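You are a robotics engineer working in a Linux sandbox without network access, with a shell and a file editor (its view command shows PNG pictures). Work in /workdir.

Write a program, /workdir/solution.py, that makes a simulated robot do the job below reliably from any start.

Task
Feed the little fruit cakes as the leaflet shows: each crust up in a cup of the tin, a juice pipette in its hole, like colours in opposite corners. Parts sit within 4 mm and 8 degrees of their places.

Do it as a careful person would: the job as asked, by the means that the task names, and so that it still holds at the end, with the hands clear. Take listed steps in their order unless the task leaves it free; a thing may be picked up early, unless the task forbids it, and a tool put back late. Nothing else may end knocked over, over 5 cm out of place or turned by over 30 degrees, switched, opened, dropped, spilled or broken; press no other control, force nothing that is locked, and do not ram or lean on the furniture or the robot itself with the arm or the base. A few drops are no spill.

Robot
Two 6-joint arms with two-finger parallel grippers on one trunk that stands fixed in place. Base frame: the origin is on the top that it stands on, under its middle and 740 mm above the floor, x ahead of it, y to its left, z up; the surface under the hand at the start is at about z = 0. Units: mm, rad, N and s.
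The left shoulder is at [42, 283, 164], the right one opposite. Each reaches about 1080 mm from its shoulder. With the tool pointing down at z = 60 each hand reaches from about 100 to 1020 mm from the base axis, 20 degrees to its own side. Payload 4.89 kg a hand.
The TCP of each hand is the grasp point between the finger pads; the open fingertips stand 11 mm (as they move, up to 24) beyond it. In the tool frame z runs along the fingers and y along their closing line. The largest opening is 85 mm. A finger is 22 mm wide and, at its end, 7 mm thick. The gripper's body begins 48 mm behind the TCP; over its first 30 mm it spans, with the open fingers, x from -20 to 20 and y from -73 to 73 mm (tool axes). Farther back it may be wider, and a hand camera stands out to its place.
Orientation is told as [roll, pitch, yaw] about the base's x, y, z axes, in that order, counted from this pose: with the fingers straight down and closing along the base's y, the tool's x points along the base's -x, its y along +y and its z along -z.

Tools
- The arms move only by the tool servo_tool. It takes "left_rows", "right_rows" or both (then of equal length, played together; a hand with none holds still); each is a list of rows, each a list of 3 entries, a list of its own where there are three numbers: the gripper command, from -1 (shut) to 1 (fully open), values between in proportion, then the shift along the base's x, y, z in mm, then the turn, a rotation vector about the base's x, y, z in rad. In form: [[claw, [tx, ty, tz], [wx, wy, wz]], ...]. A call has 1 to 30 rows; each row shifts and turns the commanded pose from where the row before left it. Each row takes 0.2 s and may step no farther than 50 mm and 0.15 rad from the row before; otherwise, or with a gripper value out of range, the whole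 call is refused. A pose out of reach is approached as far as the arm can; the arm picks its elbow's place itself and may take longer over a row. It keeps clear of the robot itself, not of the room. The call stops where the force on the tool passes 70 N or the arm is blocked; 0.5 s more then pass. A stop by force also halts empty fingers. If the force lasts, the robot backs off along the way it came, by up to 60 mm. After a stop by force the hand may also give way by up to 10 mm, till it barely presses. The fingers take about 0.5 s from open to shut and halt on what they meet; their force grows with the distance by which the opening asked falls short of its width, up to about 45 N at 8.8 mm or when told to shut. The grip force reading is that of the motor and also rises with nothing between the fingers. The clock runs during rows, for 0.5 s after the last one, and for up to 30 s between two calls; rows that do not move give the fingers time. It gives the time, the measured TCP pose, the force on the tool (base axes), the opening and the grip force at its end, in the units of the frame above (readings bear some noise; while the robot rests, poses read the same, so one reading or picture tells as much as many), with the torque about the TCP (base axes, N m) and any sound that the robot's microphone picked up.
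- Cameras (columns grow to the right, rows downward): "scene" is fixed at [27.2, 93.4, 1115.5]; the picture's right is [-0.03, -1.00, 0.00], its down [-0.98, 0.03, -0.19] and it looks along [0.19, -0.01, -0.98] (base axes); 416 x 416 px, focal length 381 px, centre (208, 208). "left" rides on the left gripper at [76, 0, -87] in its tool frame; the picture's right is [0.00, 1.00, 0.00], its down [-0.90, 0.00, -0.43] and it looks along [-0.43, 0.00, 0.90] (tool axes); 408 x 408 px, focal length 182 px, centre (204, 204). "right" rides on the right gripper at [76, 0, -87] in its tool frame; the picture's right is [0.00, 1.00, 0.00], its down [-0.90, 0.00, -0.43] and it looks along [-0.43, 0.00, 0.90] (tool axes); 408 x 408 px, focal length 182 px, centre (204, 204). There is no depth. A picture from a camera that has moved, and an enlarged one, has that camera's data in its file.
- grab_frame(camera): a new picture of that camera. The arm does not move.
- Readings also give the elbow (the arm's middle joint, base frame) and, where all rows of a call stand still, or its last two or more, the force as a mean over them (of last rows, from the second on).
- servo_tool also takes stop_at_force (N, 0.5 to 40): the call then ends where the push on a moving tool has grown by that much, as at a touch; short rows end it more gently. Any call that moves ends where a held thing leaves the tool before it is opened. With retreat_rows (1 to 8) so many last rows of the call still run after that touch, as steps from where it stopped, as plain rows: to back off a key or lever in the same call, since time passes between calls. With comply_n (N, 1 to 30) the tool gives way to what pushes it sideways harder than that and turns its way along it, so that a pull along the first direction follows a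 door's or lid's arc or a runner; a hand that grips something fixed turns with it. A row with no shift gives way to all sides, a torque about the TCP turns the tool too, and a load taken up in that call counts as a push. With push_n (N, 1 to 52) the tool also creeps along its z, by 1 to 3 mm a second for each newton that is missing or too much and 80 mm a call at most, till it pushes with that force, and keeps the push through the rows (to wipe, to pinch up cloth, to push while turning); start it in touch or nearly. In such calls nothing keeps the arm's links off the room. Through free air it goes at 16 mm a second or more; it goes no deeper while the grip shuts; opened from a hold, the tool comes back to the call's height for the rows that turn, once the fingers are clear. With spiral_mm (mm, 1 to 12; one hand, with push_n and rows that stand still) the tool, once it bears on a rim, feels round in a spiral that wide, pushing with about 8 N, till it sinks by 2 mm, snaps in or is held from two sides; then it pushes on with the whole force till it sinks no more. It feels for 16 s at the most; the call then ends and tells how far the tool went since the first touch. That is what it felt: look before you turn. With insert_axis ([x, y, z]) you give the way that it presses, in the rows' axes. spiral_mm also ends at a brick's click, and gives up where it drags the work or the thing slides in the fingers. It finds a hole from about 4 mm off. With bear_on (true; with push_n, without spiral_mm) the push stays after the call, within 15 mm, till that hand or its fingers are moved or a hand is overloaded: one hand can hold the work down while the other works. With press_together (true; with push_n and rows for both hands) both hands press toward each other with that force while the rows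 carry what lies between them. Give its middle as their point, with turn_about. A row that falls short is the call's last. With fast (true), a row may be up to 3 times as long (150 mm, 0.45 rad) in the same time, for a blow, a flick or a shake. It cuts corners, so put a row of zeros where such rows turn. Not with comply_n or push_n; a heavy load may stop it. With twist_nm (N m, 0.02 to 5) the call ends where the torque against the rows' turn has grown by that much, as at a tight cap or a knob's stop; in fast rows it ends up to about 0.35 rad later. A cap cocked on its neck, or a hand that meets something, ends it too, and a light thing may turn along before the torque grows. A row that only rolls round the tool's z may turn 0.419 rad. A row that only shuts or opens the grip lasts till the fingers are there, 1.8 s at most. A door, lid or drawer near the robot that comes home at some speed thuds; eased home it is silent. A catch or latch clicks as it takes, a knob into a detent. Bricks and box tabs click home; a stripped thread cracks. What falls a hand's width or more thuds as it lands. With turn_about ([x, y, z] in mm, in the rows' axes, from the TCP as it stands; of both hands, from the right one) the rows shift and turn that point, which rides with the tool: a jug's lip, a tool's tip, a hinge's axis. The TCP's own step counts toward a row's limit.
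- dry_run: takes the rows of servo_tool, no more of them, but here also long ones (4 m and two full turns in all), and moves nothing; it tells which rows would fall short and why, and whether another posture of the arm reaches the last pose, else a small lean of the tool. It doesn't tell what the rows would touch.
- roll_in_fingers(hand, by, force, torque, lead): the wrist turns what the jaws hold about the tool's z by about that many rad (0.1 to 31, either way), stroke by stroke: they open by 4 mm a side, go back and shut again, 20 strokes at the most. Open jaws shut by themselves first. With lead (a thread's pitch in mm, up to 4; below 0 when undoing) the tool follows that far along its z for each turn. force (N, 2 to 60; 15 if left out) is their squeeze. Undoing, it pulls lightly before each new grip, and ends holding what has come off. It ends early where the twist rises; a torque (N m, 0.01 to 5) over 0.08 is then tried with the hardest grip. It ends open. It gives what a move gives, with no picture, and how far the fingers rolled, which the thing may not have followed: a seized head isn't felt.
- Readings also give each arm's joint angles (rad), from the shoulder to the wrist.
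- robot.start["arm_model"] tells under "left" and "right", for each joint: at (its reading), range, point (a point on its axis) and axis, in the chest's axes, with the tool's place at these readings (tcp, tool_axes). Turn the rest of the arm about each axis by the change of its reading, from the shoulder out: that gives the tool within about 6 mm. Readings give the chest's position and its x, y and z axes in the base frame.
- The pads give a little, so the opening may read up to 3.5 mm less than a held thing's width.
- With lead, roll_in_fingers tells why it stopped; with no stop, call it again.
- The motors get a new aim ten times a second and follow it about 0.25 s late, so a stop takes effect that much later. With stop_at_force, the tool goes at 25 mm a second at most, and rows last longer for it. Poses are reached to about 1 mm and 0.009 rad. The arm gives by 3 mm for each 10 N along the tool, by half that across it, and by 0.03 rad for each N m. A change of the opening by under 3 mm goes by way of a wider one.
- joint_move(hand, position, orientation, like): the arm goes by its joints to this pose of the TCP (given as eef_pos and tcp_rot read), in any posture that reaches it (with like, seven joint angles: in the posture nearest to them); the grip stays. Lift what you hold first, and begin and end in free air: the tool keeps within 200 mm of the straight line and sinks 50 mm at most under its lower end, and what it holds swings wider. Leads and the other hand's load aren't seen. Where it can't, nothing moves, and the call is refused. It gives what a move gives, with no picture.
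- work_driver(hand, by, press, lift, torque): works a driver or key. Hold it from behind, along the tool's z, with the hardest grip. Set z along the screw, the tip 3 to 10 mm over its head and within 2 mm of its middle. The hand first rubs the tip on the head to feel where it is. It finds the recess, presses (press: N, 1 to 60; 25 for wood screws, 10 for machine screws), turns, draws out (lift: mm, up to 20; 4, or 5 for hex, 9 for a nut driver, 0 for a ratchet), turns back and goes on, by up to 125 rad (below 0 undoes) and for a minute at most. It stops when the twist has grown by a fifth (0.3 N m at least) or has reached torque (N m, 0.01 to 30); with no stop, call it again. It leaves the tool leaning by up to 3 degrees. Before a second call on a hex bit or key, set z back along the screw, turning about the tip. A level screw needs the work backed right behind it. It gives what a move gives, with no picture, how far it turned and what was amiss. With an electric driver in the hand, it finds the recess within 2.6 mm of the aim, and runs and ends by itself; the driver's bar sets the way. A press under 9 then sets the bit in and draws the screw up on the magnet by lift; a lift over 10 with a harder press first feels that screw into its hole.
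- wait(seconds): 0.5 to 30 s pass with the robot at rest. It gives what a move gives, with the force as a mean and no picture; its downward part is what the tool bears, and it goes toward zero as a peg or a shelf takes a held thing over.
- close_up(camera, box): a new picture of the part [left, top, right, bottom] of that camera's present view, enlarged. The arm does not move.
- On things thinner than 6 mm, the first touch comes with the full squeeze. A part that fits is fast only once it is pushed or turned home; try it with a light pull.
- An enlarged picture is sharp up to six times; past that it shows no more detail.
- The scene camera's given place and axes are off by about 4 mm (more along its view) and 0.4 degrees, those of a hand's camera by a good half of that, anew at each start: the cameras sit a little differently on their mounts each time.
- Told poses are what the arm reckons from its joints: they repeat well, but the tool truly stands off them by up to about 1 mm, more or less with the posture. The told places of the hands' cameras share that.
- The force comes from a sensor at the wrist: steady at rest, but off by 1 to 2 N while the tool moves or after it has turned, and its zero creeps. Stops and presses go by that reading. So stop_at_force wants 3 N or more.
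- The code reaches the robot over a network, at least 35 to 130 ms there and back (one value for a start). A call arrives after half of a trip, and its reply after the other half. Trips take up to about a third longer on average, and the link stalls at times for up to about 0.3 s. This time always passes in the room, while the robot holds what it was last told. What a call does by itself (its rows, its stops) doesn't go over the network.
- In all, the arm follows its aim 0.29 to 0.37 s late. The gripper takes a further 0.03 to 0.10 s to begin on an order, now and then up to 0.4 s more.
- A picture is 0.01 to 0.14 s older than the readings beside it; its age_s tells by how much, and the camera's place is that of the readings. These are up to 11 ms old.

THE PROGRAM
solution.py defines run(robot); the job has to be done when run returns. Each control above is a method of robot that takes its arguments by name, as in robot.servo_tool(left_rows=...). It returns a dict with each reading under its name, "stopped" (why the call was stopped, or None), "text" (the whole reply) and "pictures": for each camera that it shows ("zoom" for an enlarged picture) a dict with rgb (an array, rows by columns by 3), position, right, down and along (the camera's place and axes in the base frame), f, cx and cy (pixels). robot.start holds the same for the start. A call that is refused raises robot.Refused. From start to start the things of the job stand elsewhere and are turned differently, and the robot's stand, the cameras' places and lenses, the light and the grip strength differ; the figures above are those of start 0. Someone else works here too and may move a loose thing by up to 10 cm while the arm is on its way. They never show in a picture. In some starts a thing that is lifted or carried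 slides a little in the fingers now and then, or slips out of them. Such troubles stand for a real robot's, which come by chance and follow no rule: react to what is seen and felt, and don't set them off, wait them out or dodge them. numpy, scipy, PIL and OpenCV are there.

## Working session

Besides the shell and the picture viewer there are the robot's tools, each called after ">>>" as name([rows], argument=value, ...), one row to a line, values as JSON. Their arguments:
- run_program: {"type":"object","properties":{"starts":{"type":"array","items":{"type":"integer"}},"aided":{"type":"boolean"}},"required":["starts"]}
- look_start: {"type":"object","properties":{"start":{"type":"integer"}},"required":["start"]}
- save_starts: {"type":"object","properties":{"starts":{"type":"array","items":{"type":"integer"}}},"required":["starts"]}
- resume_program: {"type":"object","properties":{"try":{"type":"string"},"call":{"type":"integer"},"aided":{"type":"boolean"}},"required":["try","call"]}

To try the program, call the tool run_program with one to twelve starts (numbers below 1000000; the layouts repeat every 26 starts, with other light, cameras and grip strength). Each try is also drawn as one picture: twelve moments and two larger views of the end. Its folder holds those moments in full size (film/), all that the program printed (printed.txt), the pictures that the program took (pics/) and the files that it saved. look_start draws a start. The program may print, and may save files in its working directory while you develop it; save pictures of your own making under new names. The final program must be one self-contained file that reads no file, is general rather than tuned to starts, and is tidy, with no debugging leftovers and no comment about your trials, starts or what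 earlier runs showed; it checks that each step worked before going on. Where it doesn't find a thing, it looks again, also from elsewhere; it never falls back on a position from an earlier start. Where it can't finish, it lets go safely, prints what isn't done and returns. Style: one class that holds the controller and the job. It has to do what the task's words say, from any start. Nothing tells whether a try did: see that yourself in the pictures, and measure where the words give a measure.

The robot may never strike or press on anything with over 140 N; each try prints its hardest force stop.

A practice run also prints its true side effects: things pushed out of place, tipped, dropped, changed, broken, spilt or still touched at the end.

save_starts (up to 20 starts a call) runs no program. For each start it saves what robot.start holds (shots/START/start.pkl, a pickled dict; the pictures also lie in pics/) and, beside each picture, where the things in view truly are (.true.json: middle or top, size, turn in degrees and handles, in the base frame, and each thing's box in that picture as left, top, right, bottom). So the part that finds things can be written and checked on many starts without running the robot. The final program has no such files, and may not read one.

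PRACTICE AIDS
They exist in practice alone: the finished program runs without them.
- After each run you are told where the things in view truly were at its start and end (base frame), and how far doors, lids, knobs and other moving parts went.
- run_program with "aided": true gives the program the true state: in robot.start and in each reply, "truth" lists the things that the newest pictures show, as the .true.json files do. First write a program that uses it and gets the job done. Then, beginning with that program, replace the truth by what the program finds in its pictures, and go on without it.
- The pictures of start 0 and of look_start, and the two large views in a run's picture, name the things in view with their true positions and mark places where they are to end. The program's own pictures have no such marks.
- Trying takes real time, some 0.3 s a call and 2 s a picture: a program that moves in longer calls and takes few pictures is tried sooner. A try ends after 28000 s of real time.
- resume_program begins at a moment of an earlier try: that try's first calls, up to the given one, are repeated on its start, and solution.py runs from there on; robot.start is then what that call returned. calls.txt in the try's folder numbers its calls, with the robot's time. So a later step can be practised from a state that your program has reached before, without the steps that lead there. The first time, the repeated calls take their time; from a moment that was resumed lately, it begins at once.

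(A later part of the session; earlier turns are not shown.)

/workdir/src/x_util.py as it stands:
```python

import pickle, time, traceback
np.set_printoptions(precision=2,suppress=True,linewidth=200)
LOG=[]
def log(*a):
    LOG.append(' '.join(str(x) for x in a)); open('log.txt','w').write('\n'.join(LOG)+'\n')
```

```bash
cd /workdir && wc -l src/* && cat src/00_head.py src/10_geom.py src/20_motion.py
```

```text
   94 src/00_head.py
  107 src/10_geom.py
  203 src/20_motion.py
  131 src/30_camera.py
   46 src/35_calib.py
  259 src/40_vision.py
  149 src/50_plan.py
  387 src/60_job.py
    4 src/90_run.py
   19 src/h1.py
   55 src/x1.py
   40 src/x2.py
   42 src/x3.py
   43 src/x4.py
   64 src/x_dbg.py
    6 src/x_util.py
 1649 total
"""Feed the little fruit cakes: four cakes crust up in the tin, a juice pipette in each.

Lengths are in mm and angles in rad. A pose is a pair (position, rotation matrix) in the base frame.
"""
import itertools
from types import SimpleNamespace as Record

import cv2
import numpy as np
from scipy import ndimage
from scipy.optimize import least_squares
from scipy.sparse.csgraph import dijkstra
from scipy.spatial.distance import cdist
from scipy.spatial.transform import Rotation

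HANDS = ("left", "right")
OTHER = {"left": "right", "right": "left"}
AHEAD, LEFT, UP = np.eye(3)
DOWN = np.diag([-1.0, 1.0, -1.0])

# The left arm with all joints at zero; the right arm is its mirror image.
MIRROR = {"left": np.array([1.0, 1.0, 1.0]), "right": np.array([1.0, -1.0, 1.0])}
JOINT_POINTS = np.array([[60, 420, 164], [60, 282, 164], [60, 413, 589],
                         [60, 413, 981], [60, 286, 981], [160, 186, 981]], float)
JOINT_AXES = np.array([[0, 0, -1], [0, 1, 0], [0, 1, 0], [0, -1, 0], [1, 0, 0], [0, 1, 0]], float)
JOINT_LOW = np.array([-2.0, -1.5, 0.35, -1.0, 0.45, -2.95])
JOINT_HIGH = np.array([2.0, 1.8, 2.78, 4.6, 2.69, 2.95])
ZERO_TCP = np.array([160.0, 44.0, 981.0])
ZERO_TOOL = np.array([[-1.0, 0, 0], [0, 0, -1], [0, -1, 0]])
UPPER_ARM, FOREARM, WRIST_SIDE, WRIST_LINK, HAND_LENGTH = 425.0, 392.0, 134.0, 100.0, 242.0
# Capsules round the links: joints before the link, both ends, radius.
LINKS = [(1, (60, 420, 100), (60, 420, 195), 62), (2, (60, 360, 164), (60, 250, 164), 63),
         (2, (60, 282, 164), (60, 282, 589), 50), (2, (60, 250, 589), (60, 400, 589), 63),
         (3, (60, 413, 589), (60, 413, 981), 42), (3, (60, 440, 981), (60, 286, 981), 44),
         (4, (32, 286, 981), (160, 286, 981), 44), (5, (160, 314, 981), (160, 170, 981), 43)]
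TRUNK = [((-5, 0, 100), (-195, 0, 840), 24), ((-190, -90, 850), (-190, 90, 850), 100), ((0, 0, 10), (0, 0, 45), 50),
         ((-100, 12, 88), (68, 12, 88), 15), ((-100, -12, 88), (68, -12, 88), 15)]
FULL_OPENING = 85.0
JOINT_WEIGHT = np.array([500.0, 550.0, 450.0, 280.0, 240.0, 130.0])
TRAVEL_FLOOR = 95.0
SIZE = {"cake": (27.5, 25.0), "apple": (7.5, 33.0), "grape": (7.5, 33.0)}
CAMERA_PLACE = np.array([76.0, 0.0, -87.0])
CAMERA_AXES = np.array([[0.0, -0.9025, -0.4307], [1.0, 0.0, 0.0], [0.0, -0.4307, 0.9025]])
# Tool positions with yaw and pitch: for resting, for looking over the table, and for calibrating a camera.
PARK = {"left": ((430, 200, 600), 0.0, 0.0), "right": ((440, -480, 560), 0.0, 0.0)}
SURVEY = [((430, 300, 430), 0.0, 0.0), ((420, 470, 430), -1.57, 0.1), ((340, 30, 430), -1.57, 0.0),
          ((330, -230, 430), -0.3, 0.0), ((330, 0, 430), 0.3, 0.1), ((250, 60, 430), 1.57, -0.2), ((380, 300, 430), 1.57, 0.0)]
CALIBRATION = [((330, -90, 330), 1.4, 0.0), ((320, -180, 180), 1.4, 0.0), ((320, -180, 180), -0.1, 0.0),
               ((320, -180, 180), -1.6, 0.0), ((380, -230, 310), -0.6, 0.2)]
# Convex pieces of each part: colour, and rings (height along the part's axis from its middle, radius).
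CAKE = [(-25.0, 23.0), (-23.5, 24.55), (18.0, 27.6), (22.9, 17.0), (25.2, 5.0)]
BULB = [(0.0, 2.2), (6.0, 7.4), (25.6, 7.4), (28.4, 6.85), (30.8, 5.25), (32.45, 2.8), (33.0, 0.1)]
STEM = [(-33.0, 1.0), (-30.0, 2.0), (0.0, 2.0)]
SHAPE = {"cake": [("cake", CAKE)], "apple": [("apple", BULB), ("white", STEM)],
         "grape": [("grape", BULB), ("white", STEM)]}
NAMES = {"cake": "cake", "apple": "apple pipette", "grape": "grape pipette"}
COUNT = {"cake": 4, "apple": 2, "grape": 2}
BODY_HEIGHT = {"cake": 0.0, "apple": 17.0, "grape": 17.0}
BOX_SIZE = {"tin": (172.0, 172.0, 27.0), "board": (176.0, 176.0, 18.0), "rack": (176.0, 48.0, 30.0)}
TABLE_CORNER = (-50.0, -1100.0)
CUP_OFFSET = 42.0
LEAFLET_WIDTH, LEAFLET_HEIGHT, LEAFLET_SLOPE = 420.0, 297.0, np.radians(63)
FINE_REACH = 1.5
# Soft limits (none, full, full, none) of hue in degrees, saturation and brightness relative to white paper.
COLOURS = {"cake": ((-2, 6, 22, 26), (0.3, 0.55, 2, 3), None),
           "apple": ((20, 24, 42, 48), (0.58, 0.74, 2, 3), (0.3, 0.5, 8, 9)),
           "grape": ((-50, -38, -2, 8), (0.22, 0.42, 2, 3), (0.04, 0.1, 8, 9)),
           "grape with sheen": ((-50, -38, 19, 25), (0.22, 0.42, 2, 3), (0.04, 0.1, 8, 9)),
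           "wood": ((20, 26, 42, 50), (0.2, 0.33, 2, 3), (0.3, 0.55, 8, 9)),
           "white": (None, (-2, -1, 0.17, 0.28), (0.58, 0.85, 8, 9)),
           "pale": (None, (-2, -1, 0.25, 0.62), None),
           "light": (None, (-2, -1, 0.62, 0.72), (0.5, 0.75, 8, 9)),
           "table": (None, (-2, -1, 0.2, 0.3), (-2, -1, 0.55, 0.8))}
GOOD_FIT = {"cake": 0.55, "apple": 0.33, "grape": 0.3}
GOOD_HOLD = {"cake": 0.5, "apple": 0.72, "grape": 0.72}
CAKE_SEAT, PIPETTE_SEAT = 27.0, 28.0
STEM_DEPTH = 29.0
HOVER = 142.0
MAX_LEAN, MAX_ROLL = np.radians(62), 0.72
# Ways to hold a part across its diameter: height of the contact on the part's axis, its place across the pad and
# behind the pad's tip, and a cost.
BULB_HOLDS = [(17, 0, 13, 0), (19, 0, 5, 150), (19, 6, 5, 200), (19, -6, 5, 200), (16, 7, 4, 250), (16, -7, 4, 250)]
HOLDS = {"cake": [(15, 0, 10, 0), (2, 0, 13, 0), (15, 5, 7, 80), (15, -5, 7, 80), (2, 5, 6, 150), (2, -5, 6, 150),
                  (-10, 0, 10, 150)], "apple": BULB_HOLDS, "grape": BULB_HOLDS}
SQUEEZE, END_SQUEEZE = 7.5, 5.0
# Play between the open fingers and the part, and its cost.
PLAYS = [(20.0, 0), (9.0, 150), (5.0, 500)]
REGRASP_COST = 900.0
FAR_LEFT, FAR_RIGHT, NEAR_LEFT, NEAR_RIGHT = (1, 1), (1, -1), (-1, 1), (-1, -1)
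CUP_NAMES = {FAR_LEFT: "far left", FAR_RIGHT: "far right", NEAR_LEFT: "near left", NEAR_RIGHT: "near right"}
STEPS = [("cake", FAR_RIGHT), ("cake", FAR_LEFT), ("cake", NEAR_RIGHT), ("cake", NEAR_LEFT),
         ("apple", NEAR_LEFT), ("apple", FAR_RIGHT), ("grape", FAR_LEFT), ("grape", NEAR_RIGHT)]
SEAT_DISTANCE, SEAT_ANGLE = 3.5, np.radians(7)
MAX_MOVES, MAX_TROUBLES = 60, 20


class CakeFeeder:
    """The controller and the job. A step that fails raises RuntimeError; the job then looks again and goes on."""

    def __init__(self, robot):
        self.robot = robot
        self.state = dict(robot.start)
        self.width = {hand: FULL_OPENING for hand in HANDS}
        self.held = {hand: None for hand in HANDS}
        self.mount = {hand: np.zeros(6) for hand in HANDS}
        self.white = {}
        self.random = np.random.default_rng(0)
        self.calibrated = set()
        self.active = "left"
        # Until the room has been seen, the arms keep near the trunk and above anything that may stand on the table.
        self.walls = Record(back=680.0, left=540.0)
        self.boxes = {"unseen": Record(centre=np.zeros(3), axes=np.eye(3), half=np.array([2e3, 2e3, 300]), margin=0)}
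        self.failed_postures = {hand: np.zeros((0, 6)) for hand in HANDS}
        self.parts = []
        self.link_balls = [(count, self.chain(a, b, radius)) for count, a, b, radius in LINKS]
        self.link_index = np.concatenate([[index] * len(balls) for index, (_, balls) in enumerate(self.link_balls)])
        self.trunk_balls = np.vstack([self.chain(*capsule) for capsule in TRUNK])

    # ------------------------------------------------------------------ geometry

    @staticmethod
    def unit(vectors):
        vectors = np.asarray(vectors, float)
        return vectors / np.maximum(np.linalg.norm(vectors, axis=-1, keepdims=True), 1e-9)

    @staticmethod
    def turn(rotation_vectors):
        return Rotation.from_rotvec(rotation_vectors).as_matrix()

    @staticmethod
    def turn_between(start, end):
        return Rotation.from_matrix(end @ start.T).as_rotvec()

    def tool_axes(self, yaw, pitch=0.0, roll=0.0):
        """The tool pointing down, leaned about its closing line and across it, then turned about the vertical."""
        return self.turn([0, 0, yaw]) @ self.turn([roll, 0, 0]) @ self.turn([0, pitch, 0]) @ DOWN

    # ---------------------------------------------------------------- kinematics

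    def link_frames(self, joints):
        """For many postures, the motion of each link of the left arm away from the zero posture."""
        rotation, shift, frames = np.eye(3)[None], np.zeros((1, 3)), []
        for angles, point, axis in zip(np.atleast_2d(joints).T, JOINT_POINTS, JOINT_AXES):
            turned = rotation @ self.turn(angles[:, None] * axis)
            rotation, shift = turned, shift + rotation @ point - turned @ point
            frames.append((rotation, shift))
        return frames

    def forward(self, hand, joints):
        rotation, shift = self.link_frames(joints)[-1]
        mirror = MIRROR[hand]
        return (rotation @ ZERO_TCP + shift) * mirror, rotation @ ZERO_TOOL * np.outer(mirror, mirror)

    def inverse(self, hand, positions, rotations):
        """Elbow-up joint angles for many poses; NaN where a pose is out of reach."""
        mirror = MIRROR[hand]
        rotations = np.reshape(rotations, (-1, 3, 3)) * np.outer(mirror, mirror)
        x, y, z = (np.reshape(positions, (-1, 3)) * mirror - HAND_LENGTH * rotations[:, :, 2] - JOINT_POINTS[0]).T
        reach = np.sqrt(np.maximum(x * x + y * y - WRIST_SIDE ** 2, 0))
        pan = np.arctan2(-WRIST_SIDE, reach) - np.arctan2(y, x)
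        wrist = self.turn(pan[:, None] * UP) @ rotations @ ZERO_TOOL.T
        pitch = np.arctan2(wrist[:, 0, 1], wrist[:, 2, 1])
        ahead, above = reach - WRIST_LINK * np.cos(pitch), z + WRIST_LINK * np.sin(pitch)
        bend = (ahead ** 2 + above ** 2 - UPPER_ARM ** 2 - FOREARM ** 2) / (2 * UPPER_ARM * FOREARM)
        elbow = np.arccos(np.clip(bend, -1, 1))
        lift = np.arctan2(ahead, above) - np.arctan2(FOREARM * np.sin(elbow), UPPER_ARM + FOREARM * np.cos(elbow))
        joints = np.stack([pan, lift, elbow, lift + elbow - pitch, np.arccos(np.clip(wrist[:, 1, 1], -1, 1)),
                           np.arctan2(wrist[:, 1, 0], -wrist[:, 1, 2])], axis=1)
        joints[(reach < 90) | (joints < JOINT_LOW).any(1) | (joints > JOINT_HIGH).any(1)] = np.nan
        return joints

    def pose(self, hand):
        turned = Rotation.from_euler("xyz", self.state[hand + "_tcp_rot"]).as_matrix()
        return np.array(self.state[hand + "_eef_pos"], float), turned @ DOWN

    def joints(self, hand):
        return np.delete(np.array(self.state[hand + "_joint angles"], float), 2)

    # ---------------------------------------------------------------- clearance

    @staticmethod
    def fingertip(width):
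        """How far the fingertips stand beyond the TCP at this opening."""
        return np.sqrt(57.0 ** 2 - (width / 2 - 5.5) ** 2) - 32.7

    def hand_balls(self, width, load=None):
        """Balls (x, y, z, radius) that fill the gripper, its camera and its load, in the tool frame."""
        tip, half = self.fingertip(width), width / 2
        balls = [(0, 0, -100, 40), (82, 0, -99, 21), (58, 0, -112, 10), (-46, 0, -90, 19), (-46, 0, -106, 19)]
        for side, edge in itertools.product((-1, 1), repeat=2):
            balls += [(7.5 * edge, side * (half + 3.5), tip - back, 4) for back in (3.5, 11)]
            balls += [(6 * edge, side * (half + 6), tip - back, 6) for back in (20, 30)]
            balls += [(6 * edge, side * (half + 12), tip - 46, 13), (5 * edge, side * (half + 19), tip - 62, 14),
                      (5 * edge, side * (0.6 * half + 33), -74, 15), (8 * edge, side * 22, -72, 24)]
        if load is not None:
            radius, half_length = SIZE[load.kind]
            reach = max(half_length - radius, 0) * load.axis
            balls += list(self.chain(load.centre - reach, load.centre + reach, 1.25 * radius))
        return np.array(balls, float)


    @staticmethod
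    def chain(start, end, radius):
        """Balls (x, y, z, radius) that fill a capsule."""
        count = int(np.linalg.norm(np.subtract(end, start)) / (0.8 * radius)) + 2
        return np.linspace([*start, radius], [*end, radius], count)

    @staticmethod
    def carried(balls, positions, rotations):
        """The same balls for each of many poses."""
        centres = balls[:, :3] @ rotations.transpose(0, 2, 1) + positions[:, None]
        return np.concatenate([centres, np.broadcast_to(balls[:, 3:], centres.shape[:2] + (1,))], axis=2)

    def arm_balls(self, hand, joints):
        frames = self.link_frames(joints)
        balls = [self.carried(balls, *frames[count - 1][::-1]) for count, balls in self.link_balls]
        return np.concatenate(balls, axis=1) * np.append(MIRROR[hand], 1)

    def foot_balls(self, hand):
        return self.chain((60, 420, 10), (60, 420, 50), 77) * np.append(MIRROR[hand], 1)

    def standing_balls(self, hand, joints=None):
        """One whole arm, as it stands or in the given posture."""
        joints = self.joints(hand) if joints is None else joints
        tool = self.hand_balls(self.state[hand + "_opening"], self.held[hand])
        return np.vstack([self.arm_balls(hand, joints)[0], self.carried(tool, *self.forward(hand, joints))[0],
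                          self.foot_balls(hand)])

    @staticmethod
    def outside(excess):
        """Signed distance to a solid, from how far a point lies beyond each pair of its faces."""
        return np.linalg.norm(np.maximum(excess, 0), axis=-1) + np.minimum(excess.max(axis=-1), 0)

    def box_distance(self, box, points):
        return self.outside(np.abs((points - box.centre) @ box.axes) - box.half)

    def part_distance(self, part, points):
        offset = points - part.centre
        along = offset @ part.axis
        across = np.sqrt(np.maximum((offset ** 2).sum(-1) - along ** 2, 0))
        return self.outside(np.stack([across, np.abs(along)], axis=-1) - SIZE[part.kind])

    @staticmethod
    def gap(moving, fixed):
        """For each posture, the least distance between two sets of balls."""
        if fixed.ndim == 2:
            apart = cdist(moving[..., :3].reshape(-1, 3), fixed[:, :3]).reshape(*moving.shape[:2], -1)
        else:
            apart = np.linalg.norm(moving[:, :, None, :3] - fixed[:, None, :, :3], axis=-1)
        return (apart - moving[:, :, 3:] - fixed[..., None, :, 3]).min(axis=(1, 2))

    def slack(self, hand, joints, width, load=None, ignore=None, floor=0.0, other=None):
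        """For many postures, the room left beyond the safety margins; below zero where one is broken."""
        joints = np.atleast_2d(joints)
        result = np.full(len(joints), -np.inf)
        valid = ~np.isnan(joints[:, 0])
        if not valid.any():
            return result
        positions, rotations = self.forward(hand, joints[valid])
        tool = self.hand_balls(width, load)
        gripper, arm = self.carried(tool, positions, rotations), self.arm_balls(hand, joints[valid])
        link = self.link_index
        outer = np.concatenate([gripper, arm[:, link >= 4]], axis=1)
        margin = np.concatenate([np.where(tool[:, 3] < 7, 1.5, 4.0), np.full((link >= 4).sum(), 10.0)])
        points, padded = outer[..., :3], outer[..., 3] + margin
        distances = [points[..., 2] - floor]
        distances += [self.box_distance(box, points) - box.margin for box in self.boxes.values()]
        distances += [self.part_distance(part, points) for part in self.parts if part is not ignore]
        whole = np.concatenate([gripper, arm[:, link >= 1]], axis=1)
        wrist = np.concatenate([gripper, arm[:, link >= 5]], axis=1)
        result[valid] = np.min([
            (np.min(distances, axis=0) - padded).min(axis=1),
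            self.walls.back - 15 - (whole[..., 0] + whole[..., 3]).max(axis=1),
            self.walls.left - 15 - (whole[..., 1] + whole[..., 3]).max(axis=1),
            self.gap(whole, self.trunk_balls) - 8,
            0.4 * (self.gap(whole, self.standing_balls(OTHER[hand], other)) - 25),
            0.4 * (self.gap(wrist, arm[:, link <= 1]) - 18),
            self.gap(wrist, self.foot_balls(hand)) - 8,
            self.gap(wrist, arm[:, link <= 3]) - 15,
            self.gap(gripper, arm[:, link == 4]) - 10,
            np.linalg.norm((positions - HAND_LENGTH * rotations[:, :, 2] - JOINT_POINTS[0] * MIRROR[hand])[:, :2],
                           axis=1) - 175], axis=0)
        return result

    # ------------------------------------------------------------------- moving

    def way_is_free(self, hand, start, end, floor, ends):
        """Whether the straight line in joint space keeps some extra room, less near the ends of the whole path."""
        count = int(np.abs((end - start) * JOINT_WEIGHT).sum() / 25) + 2
        postures = np.linspace(start, end, count)
        needed = np.full(count, 12.0)
        for posture, room in ends:
            needed = np.minimum(needed, room - 2 + 0.05 * np.abs((postures - posture) * JOINT_WEIGHT).sum(axis=1))
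        return bool((self.slack(hand, postures, self.width[hand], self.held[hand], floor=floor) >= needed).all())

    def plan_path(self, hand, goal):
        """Postures that lead to the goal above all things on the table, or None."""
        start, width, load = self.joints(hand), self.width[hand], self.held[hand]
        for floor in (TRAVEL_FLOOR, 70.0, 0.0):
            room = self.slack(hand, [start, goal], width, load, floor=floor)
            if room.min() >= 0:
                break
        if room[1] < -2:
            return None
        ends = list(zip((start, goal), room))
        if self.way_is_free(hand, start, goal, floor, ends):
            return [start, goal]
        positions, rotations = self.forward(hand, [start, goal])
        for spread in (0.25, 0.5, 0.8):
            shifts = [rise * UP for rise in (50, 120, 220, 320)] + [-back * rotations[:, :, 2] for back in (60, 140)]
            shifts += list(self.random.normal(0, 160 * spread, (5, 3)) + 40 * UP)
            drawn = start + self.random.random((150, 1)) * (goal - start) + self.random.normal(0, spread, (150, 6))
            drawn = np.vstack([self.inverse(hand, positions + shift, rotations) for shift in shifts]
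                              + [np.clip(drawn, JOINT_LOW, JOINT_HIGH)])
            nodes = np.vstack([start, goal, drawn[self.slack(hand, drawn, width, load, floor=floor) > 12][:55]])
            lengths, checked = cdist(nodes * JOINT_WEIGHT, nodes * JOINT_WEIGHT) + 60, {}
            for _ in range(120):
                before = dijkstra(lengths, indices=1, return_predecessors=True)[1]
                if before[0] < 0:
                    break
                route = [0]
                while route[-1] != 1:
                    route.append(before[route[-1]])
                for a, b in zip(route, route[1:]):
                    if (a, b) not in checked:
                        checked[a, b] = checked[b, a] = self.way_is_free(hand, nodes[a], nodes[b], floor, ends)
                    if not checked[a, b]:
                        lengths[a, b] = lengths[b, a] = 0
                        break
                else:
                    return list(nodes[route])
        return None

    def servo(self, hand, steps, **options):
        """Plays (shift, turn) steps at the present opening; returns why the robot stopped, or None."""
        claw = float(np.clip(2 * self.width[hand] / FULL_OPENING - 1, -1, 1))
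        rows = [[claw, [float(v) for v in shift], [float(v) for v in turn]] for shift, turn in steps]
        reply = self.robot.servo_tool(**{hand + "_rows": rows}, **options)
        self.state.update(reply)
        for side, load in self.held.items():
            if load and self.state[side + "_opening"] < self.width[side] + 1.2:
                self.held[side] = None
                raise RuntimeError(f"the {NAMES[load.kind]} slipped out of the fingers")
        return reply["stopped"]

    def follow(self, hand, poses, rest=1, **options):
        """Moves the tool through close poses; returns why the robot stopped, or None."""
        poses = list(poses) + [poses[-1]] * rest
        for first in range(0, len(poses), 30):
            chain = [self.pose(hand)] + poses[first:first + 30]
            steps = [(b[0] - a[0], self.turn_between(a[1], b[1])) for a, b in zip(chain, chain[1:])]
            if np.linalg.norm(steps[0][0]) > 49.9 or np.linalg.norm(steps[0][1]) > 0.149:
                return "fell short"
            stopped = self.servo(hand, steps, **options)
            if stopped:
                return stopped
        return None

    @staticmethod
    def eased(rows):
        """Shares of a way that would take so many rows at full speed, with a gentle start and end."""
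        steps = np.array([0.4] + [1.0] * max(int(np.ceil(rows - 1.2)), 0) + [0.55, 0.25])
        return np.cumsum(steps) / steps.sum()

    def glide(self, hand, position, rotation, step=25.0, **options):
        """A straight move; returns why the robot stopped, or None."""
        start, start_rotation = self.pose(hand)
        turn = self.turn_between(start_rotation, rotation)
        shares = self.eased(max(np.linalg.norm(position - start) / step, np.linalg.norm(turn) / 0.12))
        return self.follow(hand, [(start + share * (position - start), self.turn(share * turn) @ start_rotation)
                                  for share in shares], **options)

    def is_at(self, hand, position, rotation, tolerance=4.0):
        here, turned = self.pose(hand)
        return (np.linalg.norm(here - position) < tolerance
                and np.linalg.norm(self.turn_between(turned, rotation)) < 0.04)

    def travel(self, hand, goal):
        """Takes the arm to a posture round all known obstacles; tells whether it got there."""
        target = [value[0] for value in self.forward(hand, goal)]
        for _ in range(2):
            if self.is_at(hand, *target, tolerance=1.5):
                return True
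            path = self.plan_path(hand, goal)
            if path is None:
                return False
            poses = []
            for start, end in zip(path, path[1:]):
                positions, rotations = self.forward(hand, np.linspace(start, end, 21))
                turns = Rotation.from_matrix(rotations[1:] @ rotations[:-1].transpose(0, 2, 1)).magnitude()
                rows = max(20 * np.linalg.norm(np.diff(positions, axis=0), axis=1).max() / 42,
                           20 * turns.max() / 0.135, np.abs(end - start).max() / 0.16)
                poses += zip(*self.forward(hand, start + self.eased(rows)[:, None] * (end - start)))
            if self.follow(hand, poses):
                return False
            if self.is_at(hand, *target):
                return True
        return False

    def set_opening(self, hand, width, rows=3):
        self.width[hand] = float(np.clip(width, 0, FULL_OPENING))
        self.servo(hand, [(np.zeros(3), np.zeros(3))] * rows)
        return self.state[hand + "_opening"]
```

```bash
cd /workdir && cat src/60_job.py src/90_run.py src/x_dbg.py; cat my/build.sh
```

```text
    # ------------------------------------------------------------ looking round

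    def posture(self, hand, position, yaw, pitch):
        return self.inverse(hand, np.array(position, float), self.tool_axes(yaw, pitch))[0]

    def park(self, hand):
        if not self.travel(hand, self.posture(hand, *PARK[hand])):
            raise RuntimeError(f"the {hand} arm did not get out of the way")

    def use(self, hand):
        """Gives one hand the table: the other arm parks, and this one's camera is calibrated."""
        self.park(OTHER[hand])
        self.active = hand
        if hand not in self.calibrated:
            shots = [self.shoot(hand) for position, yaw, pitch in CALIBRATION
                     if any(self.travel(hand, self.posture(hand, np.add(position, shift), yaw, pitch))
                            for shift in ((0, 0, 0), (-50, 0, 40), (-50, 0, 120)))]
            if len(shots) < 4 or not self.fit_mount(hand, shots, np.array(CALIBRATION[1][0], float)):
                raise RuntimeError(f"the {hand} camera could not be calibrated")
            self.calibrated.add(hand)

    def detail_shots(self, hand):
        """The half of the view that the fingers leave free, enlarged."""
        half = self.robot.start["pictures"][hand]["rgb"].shape[0] // 2
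        return [self.shoot(hand, [left, 4, left + half + 8, half + 12]) for left in (0, half - 8)]

    def sweep(self, hand):
        """Wide and enlarged pictures of the table, from above this hand's side of it."""
        self.park(OTHER[hand])
        wide, detailed = [], []
        for (x, y, z), yaw, pitch in SURVEY[hand]:
            if self.travel(hand, self.posture(hand, (x, min(y, self.walls.left - 170), z), yaw, pitch)):
                wide.append(self.shoot(hand))
                detailed += self.detail_shots(hand)
        if len(wide) < 3:
            raise RuntimeError("the table could not be looked over")
        return wide, detailed

    def survey(self):
        """Looks over the table and renews all that is known about it; looks farther while a part is missing."""
        wide, detailed = self.sweep("left")
        self.find_walls(wide)
        self.find_leaflet(wide)
        self.use("left")
        for shot in wide + detailed:
            self.mounted(shot, self.mount["left"])
        found = [name for name in BOX_SIZE if self.find_box(name, wide)]
        if "tin" not in found:
            raise RuntimeError("the tin was not found")
        earlier, self.parts = self.parts, []
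        self.take_stock(detailed, earlier)
        if any(map(self.missing, COUNT)):
            self.take_stock(self.sweep("right")[1], earlier)
        ahead, left = self.walls.back - 70, self.walls.left - 70
        for x, y in [self.boxes["tin"].centre[:2], (20, 200), (20, -200), (20, left), (ahead, 250), (ahead, -150)]:
            if any(map(self.missing, COUNT)):
                views = self.views_of(np.array([x, y, 20.0]), 20.0, distance=300.0)
                self.take_stock([shot for _ in itertools.islice(views, 2) for shot in self.detail_shots(self.active)],
                                earlier)

    def missing(self, kind):
        return COUNT[kind] - sum(part.kind == kind for part in self.parts + list(filter(None, self.held.values())))

    def take_stock(self, shots, earlier):
        """Lists the missing parts that the shots show; one that isn't where it was earlier gets a close look."""
        for kind in COUNT:
            mistaken = []
            while shots and self.missing(kind) and len(mistaken) < 3:
                spot = self.find_part(kind, shots, mistaken)
                if spot is None:
                    break
                part = next((part for part in earlier if part.kind == kind and part.exact
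                             and np.linalg.norm((self.body(part) - spot) * [1, 1, 0.3]) < 7),
                            self.part_at(kind, spot, UP))
                (self.parts if part.exact or self.examine(part) else mistaken).append(part)

    def views_of(self, point, radius, ignore=None, distance=210.0):
        """Yields a growing list of views of a ball of space, from up to four sides."""
        shots = []
        for hand in (self.active, OTHER[self.active]):
            if len(shots) < 2:
                self.use(hand)
                while len(shots) < 4 and (shot := self.look_at(hand, point, radius, shots, distance, ignore)):
                    shots.append(shot)
                    yield shots

    def examine(self, part):
        """Looks closely at a roughly known part to learn its exact pose; tells whether it is there."""
        for shots in itertools.islice(self.views_of(self.body(part), 58.0, part), 1, None):
            fit = self.recognise(part.kind, shots[-2:], self.body(part))
            if fit.quality < 0.1 or any(other.exact and self.part_distance(other, self.body(fit)) < 0
                                        for other in self.parts):
                break
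            if fit.quality > GOOD_FIT[part.kind]:
                vars(part).update(vars(fit))
                return True
        return False

    def confirm(self, hand, part):
        """Checks from where the hand is that a part has stayed in its place, and corrects that place."""
        fit = self.fit_part(part, [self.zoom(hand, part.centre, 52.0)], sigma=(4.0, 4.0, 0.15, 0.01), reach=5.0)
        if fit.quality < 0.85 * GOOD_FIT[part.kind] or np.linalg.norm(fit.centre - part.centre) > 5:
            part.exact = False
            return False
        vars(part).update(vars(fit))
        return True

    def look_at_load(self, hand, height_known=False):
        """Measures how the held part sits in the fingers."""
        load = self.held[hand]
        position, rotation = self.pose(hand)
        centre, axis = position + rotation @ load.centre, rotation @ load.axis
        pivot = position + rotation[:, 2] * (self.fingertip(self.width[hand]) - 10)
        shots, sigma, swing, best = [self.zoom(hand, centre, 48.0)], (4.0, 4.0, 4.0, 0.2), 0.25, None
        if load.kind != "cake":
            # One picture doesn't tell the distance of so slim a thing: unless touch did, it has slid straight down.
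            sigma, swing = (2.0, 2.0, 0.03, 0.06) if height_known else (0.03, 0.03, 6.0, 0.06), 0.08
        for turns, slide in itertools.product((0, 1, -1, 2, -2, 3, -3), (0,) if height_known else (0, 6, 12)):
            swung = self.turn(turns * swing * rotation[:, 1])
            guess = Record(kind=load.kind, centre=pivot + swung @ (centre - pivot) - slide * UP, axis=swung @ axis)
            fit = self.fit_part(guess, shots, sigma, 5.0, in_hand=True)
            if best is None or fit.quality > best.quality + 0.06:
                best = fit
            if best.quality > GOOD_HOLD[load.kind] + 0.15:
                break
        if best.quality > GOOD_HOLD[load.kind]:
            load.centre, load.axis = (best.centre - position) @ rotation, best.axis @ rotation

    # ------------------------------------------------------- picking and placing

    def rule_out(self, stance, reason):
        """Gives up a stance, and keeps later plans away from it."""
        posture = self.inverse(stance.hand, stance.position, stance.rotation)
        self.failed_postures[stance.hand] = np.vstack([self.failed_postures[stance.hand], posture])
        raise RuntimeError(reason)

    def go_above(self, stance):
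        hand = stance.hand
        self.use(hand)
        if not self.travel(hand, self.inverse(hand, stance.position + stance.rise, stance.rotation)[0]):
            self.rule_out(stance, "no free way was found")
        if "fall short" in self.robot.dry_run(**{hand + "_rows": [[0, (-stance.rise).tolist(), [0, 0, 0]]]})["text"]:
            self.rule_out(stance, "the arm can't reach down there")

    def move(self, hand, position, rotation, **options):
        if self.glide(hand, position, rotation, **options) or not self.is_at(hand, position, rotation):
            raise RuntimeError("the hand fell short of its aim")

    def pick(self, stance):
        """Takes a part up, and checks that it is in the fingers."""
        hand, part, grip, rotation = stance.hand, stance.place, stance.grip, stance.rotation
        self.go_above(stance)
        if not self.confirm(hand, part):
            raise RuntimeError(f"the {NAMES[part.kind]} has moved")
        position = self.body(part) - rotation @ self.body(grip)
        part.exact = False
        self.width[hand] = stance.opening
        self.move(hand, position + 55 * self.unit(stance.rise), rotation)
        touched = self.glide(hand, position, rotation, step=5.0, stop_at_force=6)
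        if not self.is_at(hand, position, rotation, tolerance=3.0):
            self.glide(hand, position + stance.rise, rotation)
            self.rule_out(stance, "the fingers met something on the way down")
        if touched:
            self.glide(hand, self.pose(hand)[0] + 1.5 * UP, rotation)
        if abs(self.set_opening(hand, grip.width - grip.squeeze) + 0.5 - grip.width) > min(0.6 * grip.width, 3.8):
            self.set_opening(hand, stance.opening)
            self.glide(hand, position + stance.rise, rotation)
            self.rule_out(stance, f"the fingers missed the {NAMES[part.kind]}")
        self.parts = [other for other in self.parts if other is not part]
        self.held[hand] = grip
        self.move(hand, position + stance.rise, rotation, step=18.0)

    def aimed_pose(self, stance):
        """The tool's pose that brings the held part, as it now sits in the fingers, to its place."""
        positions, rotations = self.tool_poses(self.held[stance.hand], stance.place, stance.rotation)
        return positions[0], rotations[0]

    def aim(self, stance, height):
        """Brings the held part this high above its place; returns the tool's pose for the place itself."""
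        position, rotation = self.aimed_pose(stance)
        for _ in range(2):
            if not self.is_at(stance.hand, position + height * UP, rotation, tolerance=0.6):
                self.move(stance.hand, position + height * UP, rotation, step=18.0)
        return position, rotation

    def confirm_seat(self, hand, place):
        """Checks that the cup or the cake below the hand has stayed in its place, and corrects the aim."""
        if place.kind == "cake":
            tin = self.boxes["tin"]
            before = tin.centre
            if self.fit_box(tin, [self.shoot(hand)], "white") < 0.45 or np.linalg.norm(tin.centre - before) > 6:
                raise RuntimeError("the tin has moved")
        elif not self.confirm(hand, self.seated("cake", place.seat)):
            raise RuntimeError("the cake has moved")
        seat = self.seat(place.kind, place.seat)
        if seat is None:
            raise RuntimeError("the cake is not in its cup")
        place.centre = seat.centre

    def lower(self, stance):
        """Lowers the held part till it is borne; tells whether it came to rest in its place."""
        hand, load = stance.hand, self.held[stance.hand]
        low = 14.0 if stance.place.seat is None else 38.0
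        for height in (low + 12, low):
            self.aim(stance, height)
            if load.kind == "cake" or stance.place.seat is not None:
                self.look_at_load(hand)
            position, rotation = self.aimed_pose(stance)
            if (np.linalg.norm(position - stance.position) > 8
                    or np.linalg.norm(self.turn_between(rotation, stance.rotation)) > 0.07):
                return False
        position, rotation = self.aim(stance, low)
        self.glide(hand, position - 5 * UP, rotation, step=2.5, stop_at_force=3.5)
        short = self.pose(hand)[0][2] - position[2]
        if load.kind != "cake" and short > 15:
            load.centre = load.centre + (STEM_DEPTH - short) * UP @ rotation
            self.look_at_load(hand, height_known=True)
        return stance.place.seat is None or short < (4 if load.kind == "cake" else 12)

    def place(self, stance):
        """Puts the held part in its place and lets go; tells whether it did."""
        hand, place = stance.hand, stance.place
        self.go_above(stance)
        if place.seat is not None:
            self.confirm_seat(hand, place)
        borne = self.lower(stance)
        position, rotation = self.pose(hand)
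        if not borne:
            self.move(hand, np.append(position[:2], (stance.position + stance.rise)[2]), rotation, step=18.0)
            return False
        self.held[hand] = None
        self.set_opening(hand, stance.opening)
        self.parts.append(Record(kind=place.kind, centre=place.centre, axis=place.axis, exact=False))
        self.move(hand, position + stance.rise, rotation, step=18.0)
        self.set_opening(hand, FULL_OPENING, rows=2)
        if place.seat is not None:
            self.confirm(hand, self.parts[-1])
        return True

    def deliver(self, hand, to_seat):
        """Takes the held part to its seat if this grip allows it, else to a resting place."""
        load = self.held[hand]
        for attempt in range(6):
            seat = self.next_seat(load) if to_seat and attempt < 4 else None
            plan = (self.cheapest(self.deliveries(hand, load, seat, []))
                    or self.cheapest(self.deliveries(hand, load, None, self.regrasps(load))))
            if plan is None:
                break
            if self.place(plan[0]):
                return
        raise RuntimeError(f"the {NAMES[load.kind]} could not be put in its place")

    def back_off(self, height):
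        """Raises low hands straight up, and opens the empty ones."""
        for hand in HANDS:
            position, rotation = self.pose(hand)
            if position[2] < height - 5:
                self.glide(hand, np.append(position[:2], height), rotation)
            if self.held[hand] is None and self.width[hand] < FULL_OPENING:
                self.set_opening(hand, FULL_OPENING)

    # ------------------------------------------------------------------ the job

    def seat(self, kind, cup):
        """Where a part of this kind belongs in one cup; None for a pipette while that cup has no cake."""
        if kind == "cake":
            tin = self.boxes["tin"]
            centre = tin.centre * [1, 1, 0] + tin.axes @ [*np.multiply(cup, CUP_OFFSET), CAKE_SEAT]
        elif cake := self.seated("cake", cup):
            centre = cake.centre + PIPETTE_SEAT * cake.axis
        else:
            return None
        return Record(kind=kind, centre=centre, axis=UP, seat=cup, cost=0)

    def seated(self, kind, cup):
        """The part that sits properly in this seat, or None."""
        seat = self.seat(kind, cup)
        return next((part for part in self.parts if seat and part.kind == kind and part.exact
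                     and np.linalg.norm(part.centre - seat.centre) < SEAT_DISTANCE
                     and part.axis[2] > np.cos(SEAT_ANGLE)), None)

    def open_steps(self):
        return [step for step in STEPS if "tin" not in self.boxes or not self.seated(*step)]

    def next_seat(self, part):
        """The seat of the leaflet's next step, if it is one for this part and nothing else lies in it."""
        kind, cup = self.open_steps()[0]
        seat, bearer = self.seat(kind, cup), self.seated("cake", cup)
        blocked = any(self.part_distance(other, seat.centre + np.outer((0, 15, 30), UP)).min() < SIZE[kind][0]
                      for other in self.parts if other is not part and other is not bearer)
        return seat if kind == part.kind and not blocked else None

    def on_tin(self, part):
        tin = self.boxes["tin"]
        return bool((np.abs((part.centre - tin.centre) @ tin.axes) < tin.half + 5)[:2].all())

    def do_next_step(self):
        """Moves one part: to its seat, to a better grip, or out of the way."""
        for part in self.parts:
            if not part.exact and not self.examine(part):
                raise RuntimeError(f"no {NAMES[part.kind]} shows where it was put")
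        for hand in HANDS:
            if self.held[hand]:
                return self.deliver(hand, to_seat=True)
        if not self.open_steps():
            return None
        kind = self.open_steps()[0][0]
        done = [self.seated(*step) for step in STEPS]
        loose = [part for part in self.parts if not any(part is other for other in done)]
        wanted = [part for part in loose if part.kind == kind]
        wanted.sort(key=lambda part: (part.axis[2] < 0.8, np.linalg.norm(part.centre - self.pose(self.active)[0])))
        strays = [part for part in loose if self.on_tin(part)]
        if not strays + wanted:
            raise RuntimeError(f"no loose {NAMES[kind]} is in sight")
        if not any(self.shift(part) for part in strays + wanted):
            self.make_room((strays + wanted)[0])
        return None

    def shift(self, part, to_seat=True):
        """Takes a part to its seat or to a resting place; tells whether there was a way to."""
        plan = self.plan_pick(part, self.next_seat(part) if to_seat else None)
        if plan:
            self.pick(plan[0])
            self.deliver(plan[0].hand, to_seat)
        return bool(plan)

    def make_room(self, part):
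        """Sets aside the nearest neighbours of a part, till it can be gripped."""
        for other in sorted(self.parts, key=lambda other: self.part_distance(other, self.body(part))):
            if other is not part and self.part_distance(other, self.body(part)) < 70 and self.shift(other, False):
                if self.shift(part):
                    return
        part.exact = False
        raise RuntimeError(f"the {NAMES[part.kind]} can't be gripped where it lies")

    def check_result(self):
        """Measures the tin and all that is in it anew, from two sides."""
        tin = self.boxes["tin"]
        shots = next(itertools.islice(self.views_of(tin.centre + 60 * UP, 135.0, distance=260.0), 1, None), None)
        if shots is None or self.fit_box(tin, shots, "white") < 0.45:
            raise RuntimeError("the tin has moved")
        for part in self.parts:
            fit = self.fit_part(part, shots, sigma=(4.0, 4.0, 4.0, 0.03), reach=5.0)
            part.exact = False
            if fit.quality > 0.85 * GOOD_FIT[part.kind]:
                vars(part).update(vars(fit))

    def work(self):
        surveyed, troubles = False, 0
        for _ in range(MAX_MOVES):
            try:
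                if not surveyed:
                    self.survey()
                    surveyed = True
                self.do_next_step()
                if not self.open_steps():
                    self.check_result()
                    if not self.open_steps():
                        return
            except (RuntimeError, self.robot.Refused) as trouble:
                print(f"Looking again: {trouble}.")
                self.back_off(HOVER + 20)
                surveyed, troubles = False, troubles + 1
                if troubles > MAX_TROUBLES:
                    return

    def let_go(self, hand):
        """Sets down what the hand still holds: at a resting place if it can, else right below."""
        try:
            self.deliver(hand, to_seat=False)
        except (RuntimeError, self.robot.Refused):
            if self.held[hand]:
                position, rotation = self.pose(hand)
                self.glide(hand, np.append(position[:2], 25), rotation, step=4.0, stop_at_force=4)
                self.held[hand] = None
                self.set_opening(hand, self.state[hand + "_opening"] + 12)
            self.back_off(HOVER + 20)

    def run(self):
        self.back_off(SURVEY[0][0][2])
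        self.work()
        for hand in HANDS:
            if self.held[hand]:
                self.let_go(hand)
        self.travel(self.active, self.posture(self.active, *PARK[self.active]))
        undone = [f"{kind} in the {CUP_NAMES[cup]} cup" for kind, cup in self.open_steps()]
        print("Not done: " + ", ".join(undone) + "." if undone else "Done: four cakes in the tin, each with its pipette.")


def run(robot):
    CakeFeeder(robot).run()

def fmt(v):
    if isinstance(v,Record):
        if hasattr(v,'grip'): return '<%s lean%d grip%d%s %s op%d c%d>'%(v.hand[0],np.degrees(np.arccos(min(1,-v.rotation[2,2]))),round(np.degrees(np.arctan2(v.grip.axis[0],-v.grip.axis[2]))),v.grip.centre.round().astype(int),fmt(v.place),v.opening,v.cost)
        if hasattr(v,'kind'): return '%s(%.1f %.1f %.1f|%.2f %.2f %.2f%s)'%(v.kind,*v.centre,*v.axis,' q%.2f'%v.quality if hasattr(v,'quality') else '')
        if hasattr(v,'half'): return 'box(%.1f %.1f %.1f)'%(*v.centre[:2],np.degrees(np.arctan2(v.axes[1,0],v.axes[0,0])))
        return 'shot'
    if isinstance(v,(list,tuple)): return '['+' '.join(fmt(x) for x in v if fmt(x)!='shot')+']'
    if isinstance(v,float): return '%.2f'%v
    return str(v)[:90]
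def run(robot):
    N=[0]; truth=[None]; shots=[]; trace=[]
    class Spy:
        start=robot.start; Refused=robot.Refused
        def __getattr__(s,n):
            f=getattr(robot,n)
            def g(**k):
                N[0]+=1; r=f(**k)
                trace.append((N[0],n,k,{a:b for a,b in r.items() if a!='pictures'}))
                if r.get('truth'): truth[0]=r['truth']
                if r.get('stopped'): log('   #%d STOP'%N[0],r['stopped'][11:70],*[r[h+'_eef_pos'] for h in HANDS if h+'_rows' in k])
                return r
            return g
    if not robot.start.get('arm_model') or robot.start.get('time',1)>0:
        robot.start.update(robot.wait(seconds=0.5)); robot.start['pictures']={h:robot.grab_frame(camera=h)['pictures'][h] for h in HANDS}
    globals()['MAX_TROUBLES']=3; globals()['MAX_MOVES']=18
    c=CakeFeeder(Spy()); best=[None]
    def wrap(n,pre=False,extra=None):
        f=getattr(c,n)
        def g(*a,**k):
            if pre: log('#%d t%d'%(N[0],c.state['time']),n,fmt(a))
            best[0]=None; r=f(*a,**k)
            if not pre or extra: log('#%d t%d  '%(N[0],c.state['time']),n,'' if pre else fmt(a),'->',fmt(r),extra(*a) if extra else '')
            return r
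        setattr(c,n,g)
    fp=c.fit_part
    def fit_part(*a,**k):
        r=fp(*a,**k)
        if best[0] is None or r.quality>best[0].quality: best[0]=r
        return r
    c.fit_part=fit_part
    sh=c.shoot
    def shoot(*a,**k):
        s=sh(*a,**k); d=dict(vars(s)); d.update(masks={},rgb=cv2.imencode('.png',s.rgb)[1],n=N[0],world=pickle.dumps((c.walls,c.boxes,c.parts,c.held,c.mount,c.white,c.width,{k:v for k,v in c.state.items() if k not in ('pictures','truth')}))); shots.append(d); return s
    c.shoot=shoot
    def tr(h):
        l=c.held[h]; p,R=c.pose(h); s=fmt(l)+' q%.2f'%best[0].quality
        if truth[0]:
            t=min(truth[0],key=lambda t:np.linalg.norm(p+R@l.centre-t['centre'])); s+=' true %s tilt %d/%d'%((np.array(t['centre'])-p)@R,t['tilt'],np.degrees(np.arccos(min(1,(R@l.axis)[2]))))
        return s
    wrap('survey',True,lambda:'%s %s %s'%((int(c.walls.back),int(c.walls.left)),' '.join(k+fmt(b) for k,b in c.boxes.items()),' '.join('%s%s%s'%(p.kind[0],c.body(p).round().astype(int),'!'*p.exact) for p in c.parts)))
    for n in ('pick','place','make_room'): wrap(n,True)
    for n in ('recognise','fit_box','find_part'): wrap(n)
    wrap('confirm',False,lambda *a:'q%.2f'%best[0].quality); wrap('look_at_load',False,tr); wrap('fit_mount',False,lambda h,*a:c.mount[h]*[1,1,1,1e3,1e3,1e3])
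    wrap('check_result',False,lambda:fmt(c.parts))
    import builtins
    globals()['print']=lambda *a:(log('#%d !!'%N[0],*a),builtins.print(str(a[0])[:80]))
    if 'hook' in globals(): hook(c)
    t=time.process_time()
    try: c.run()
    except Exception: log(traceback.format_exc()); builtins.print('CRASH')
    log('cpu',time.process_time()-t)
    pickle.dump(trace,open('trace.pkl','wb'))
    pickle.dump(shots,open('shots.pkl','wb'))
cd /workdir/src
if [ "$1" = final ]; then cat [0-9]*.py > ../solution.py; else cat [0-8]*.py x_util.py x_dbg.py $1 > ../solution.py; fi
python3 -m py_compile ../solution.py
```

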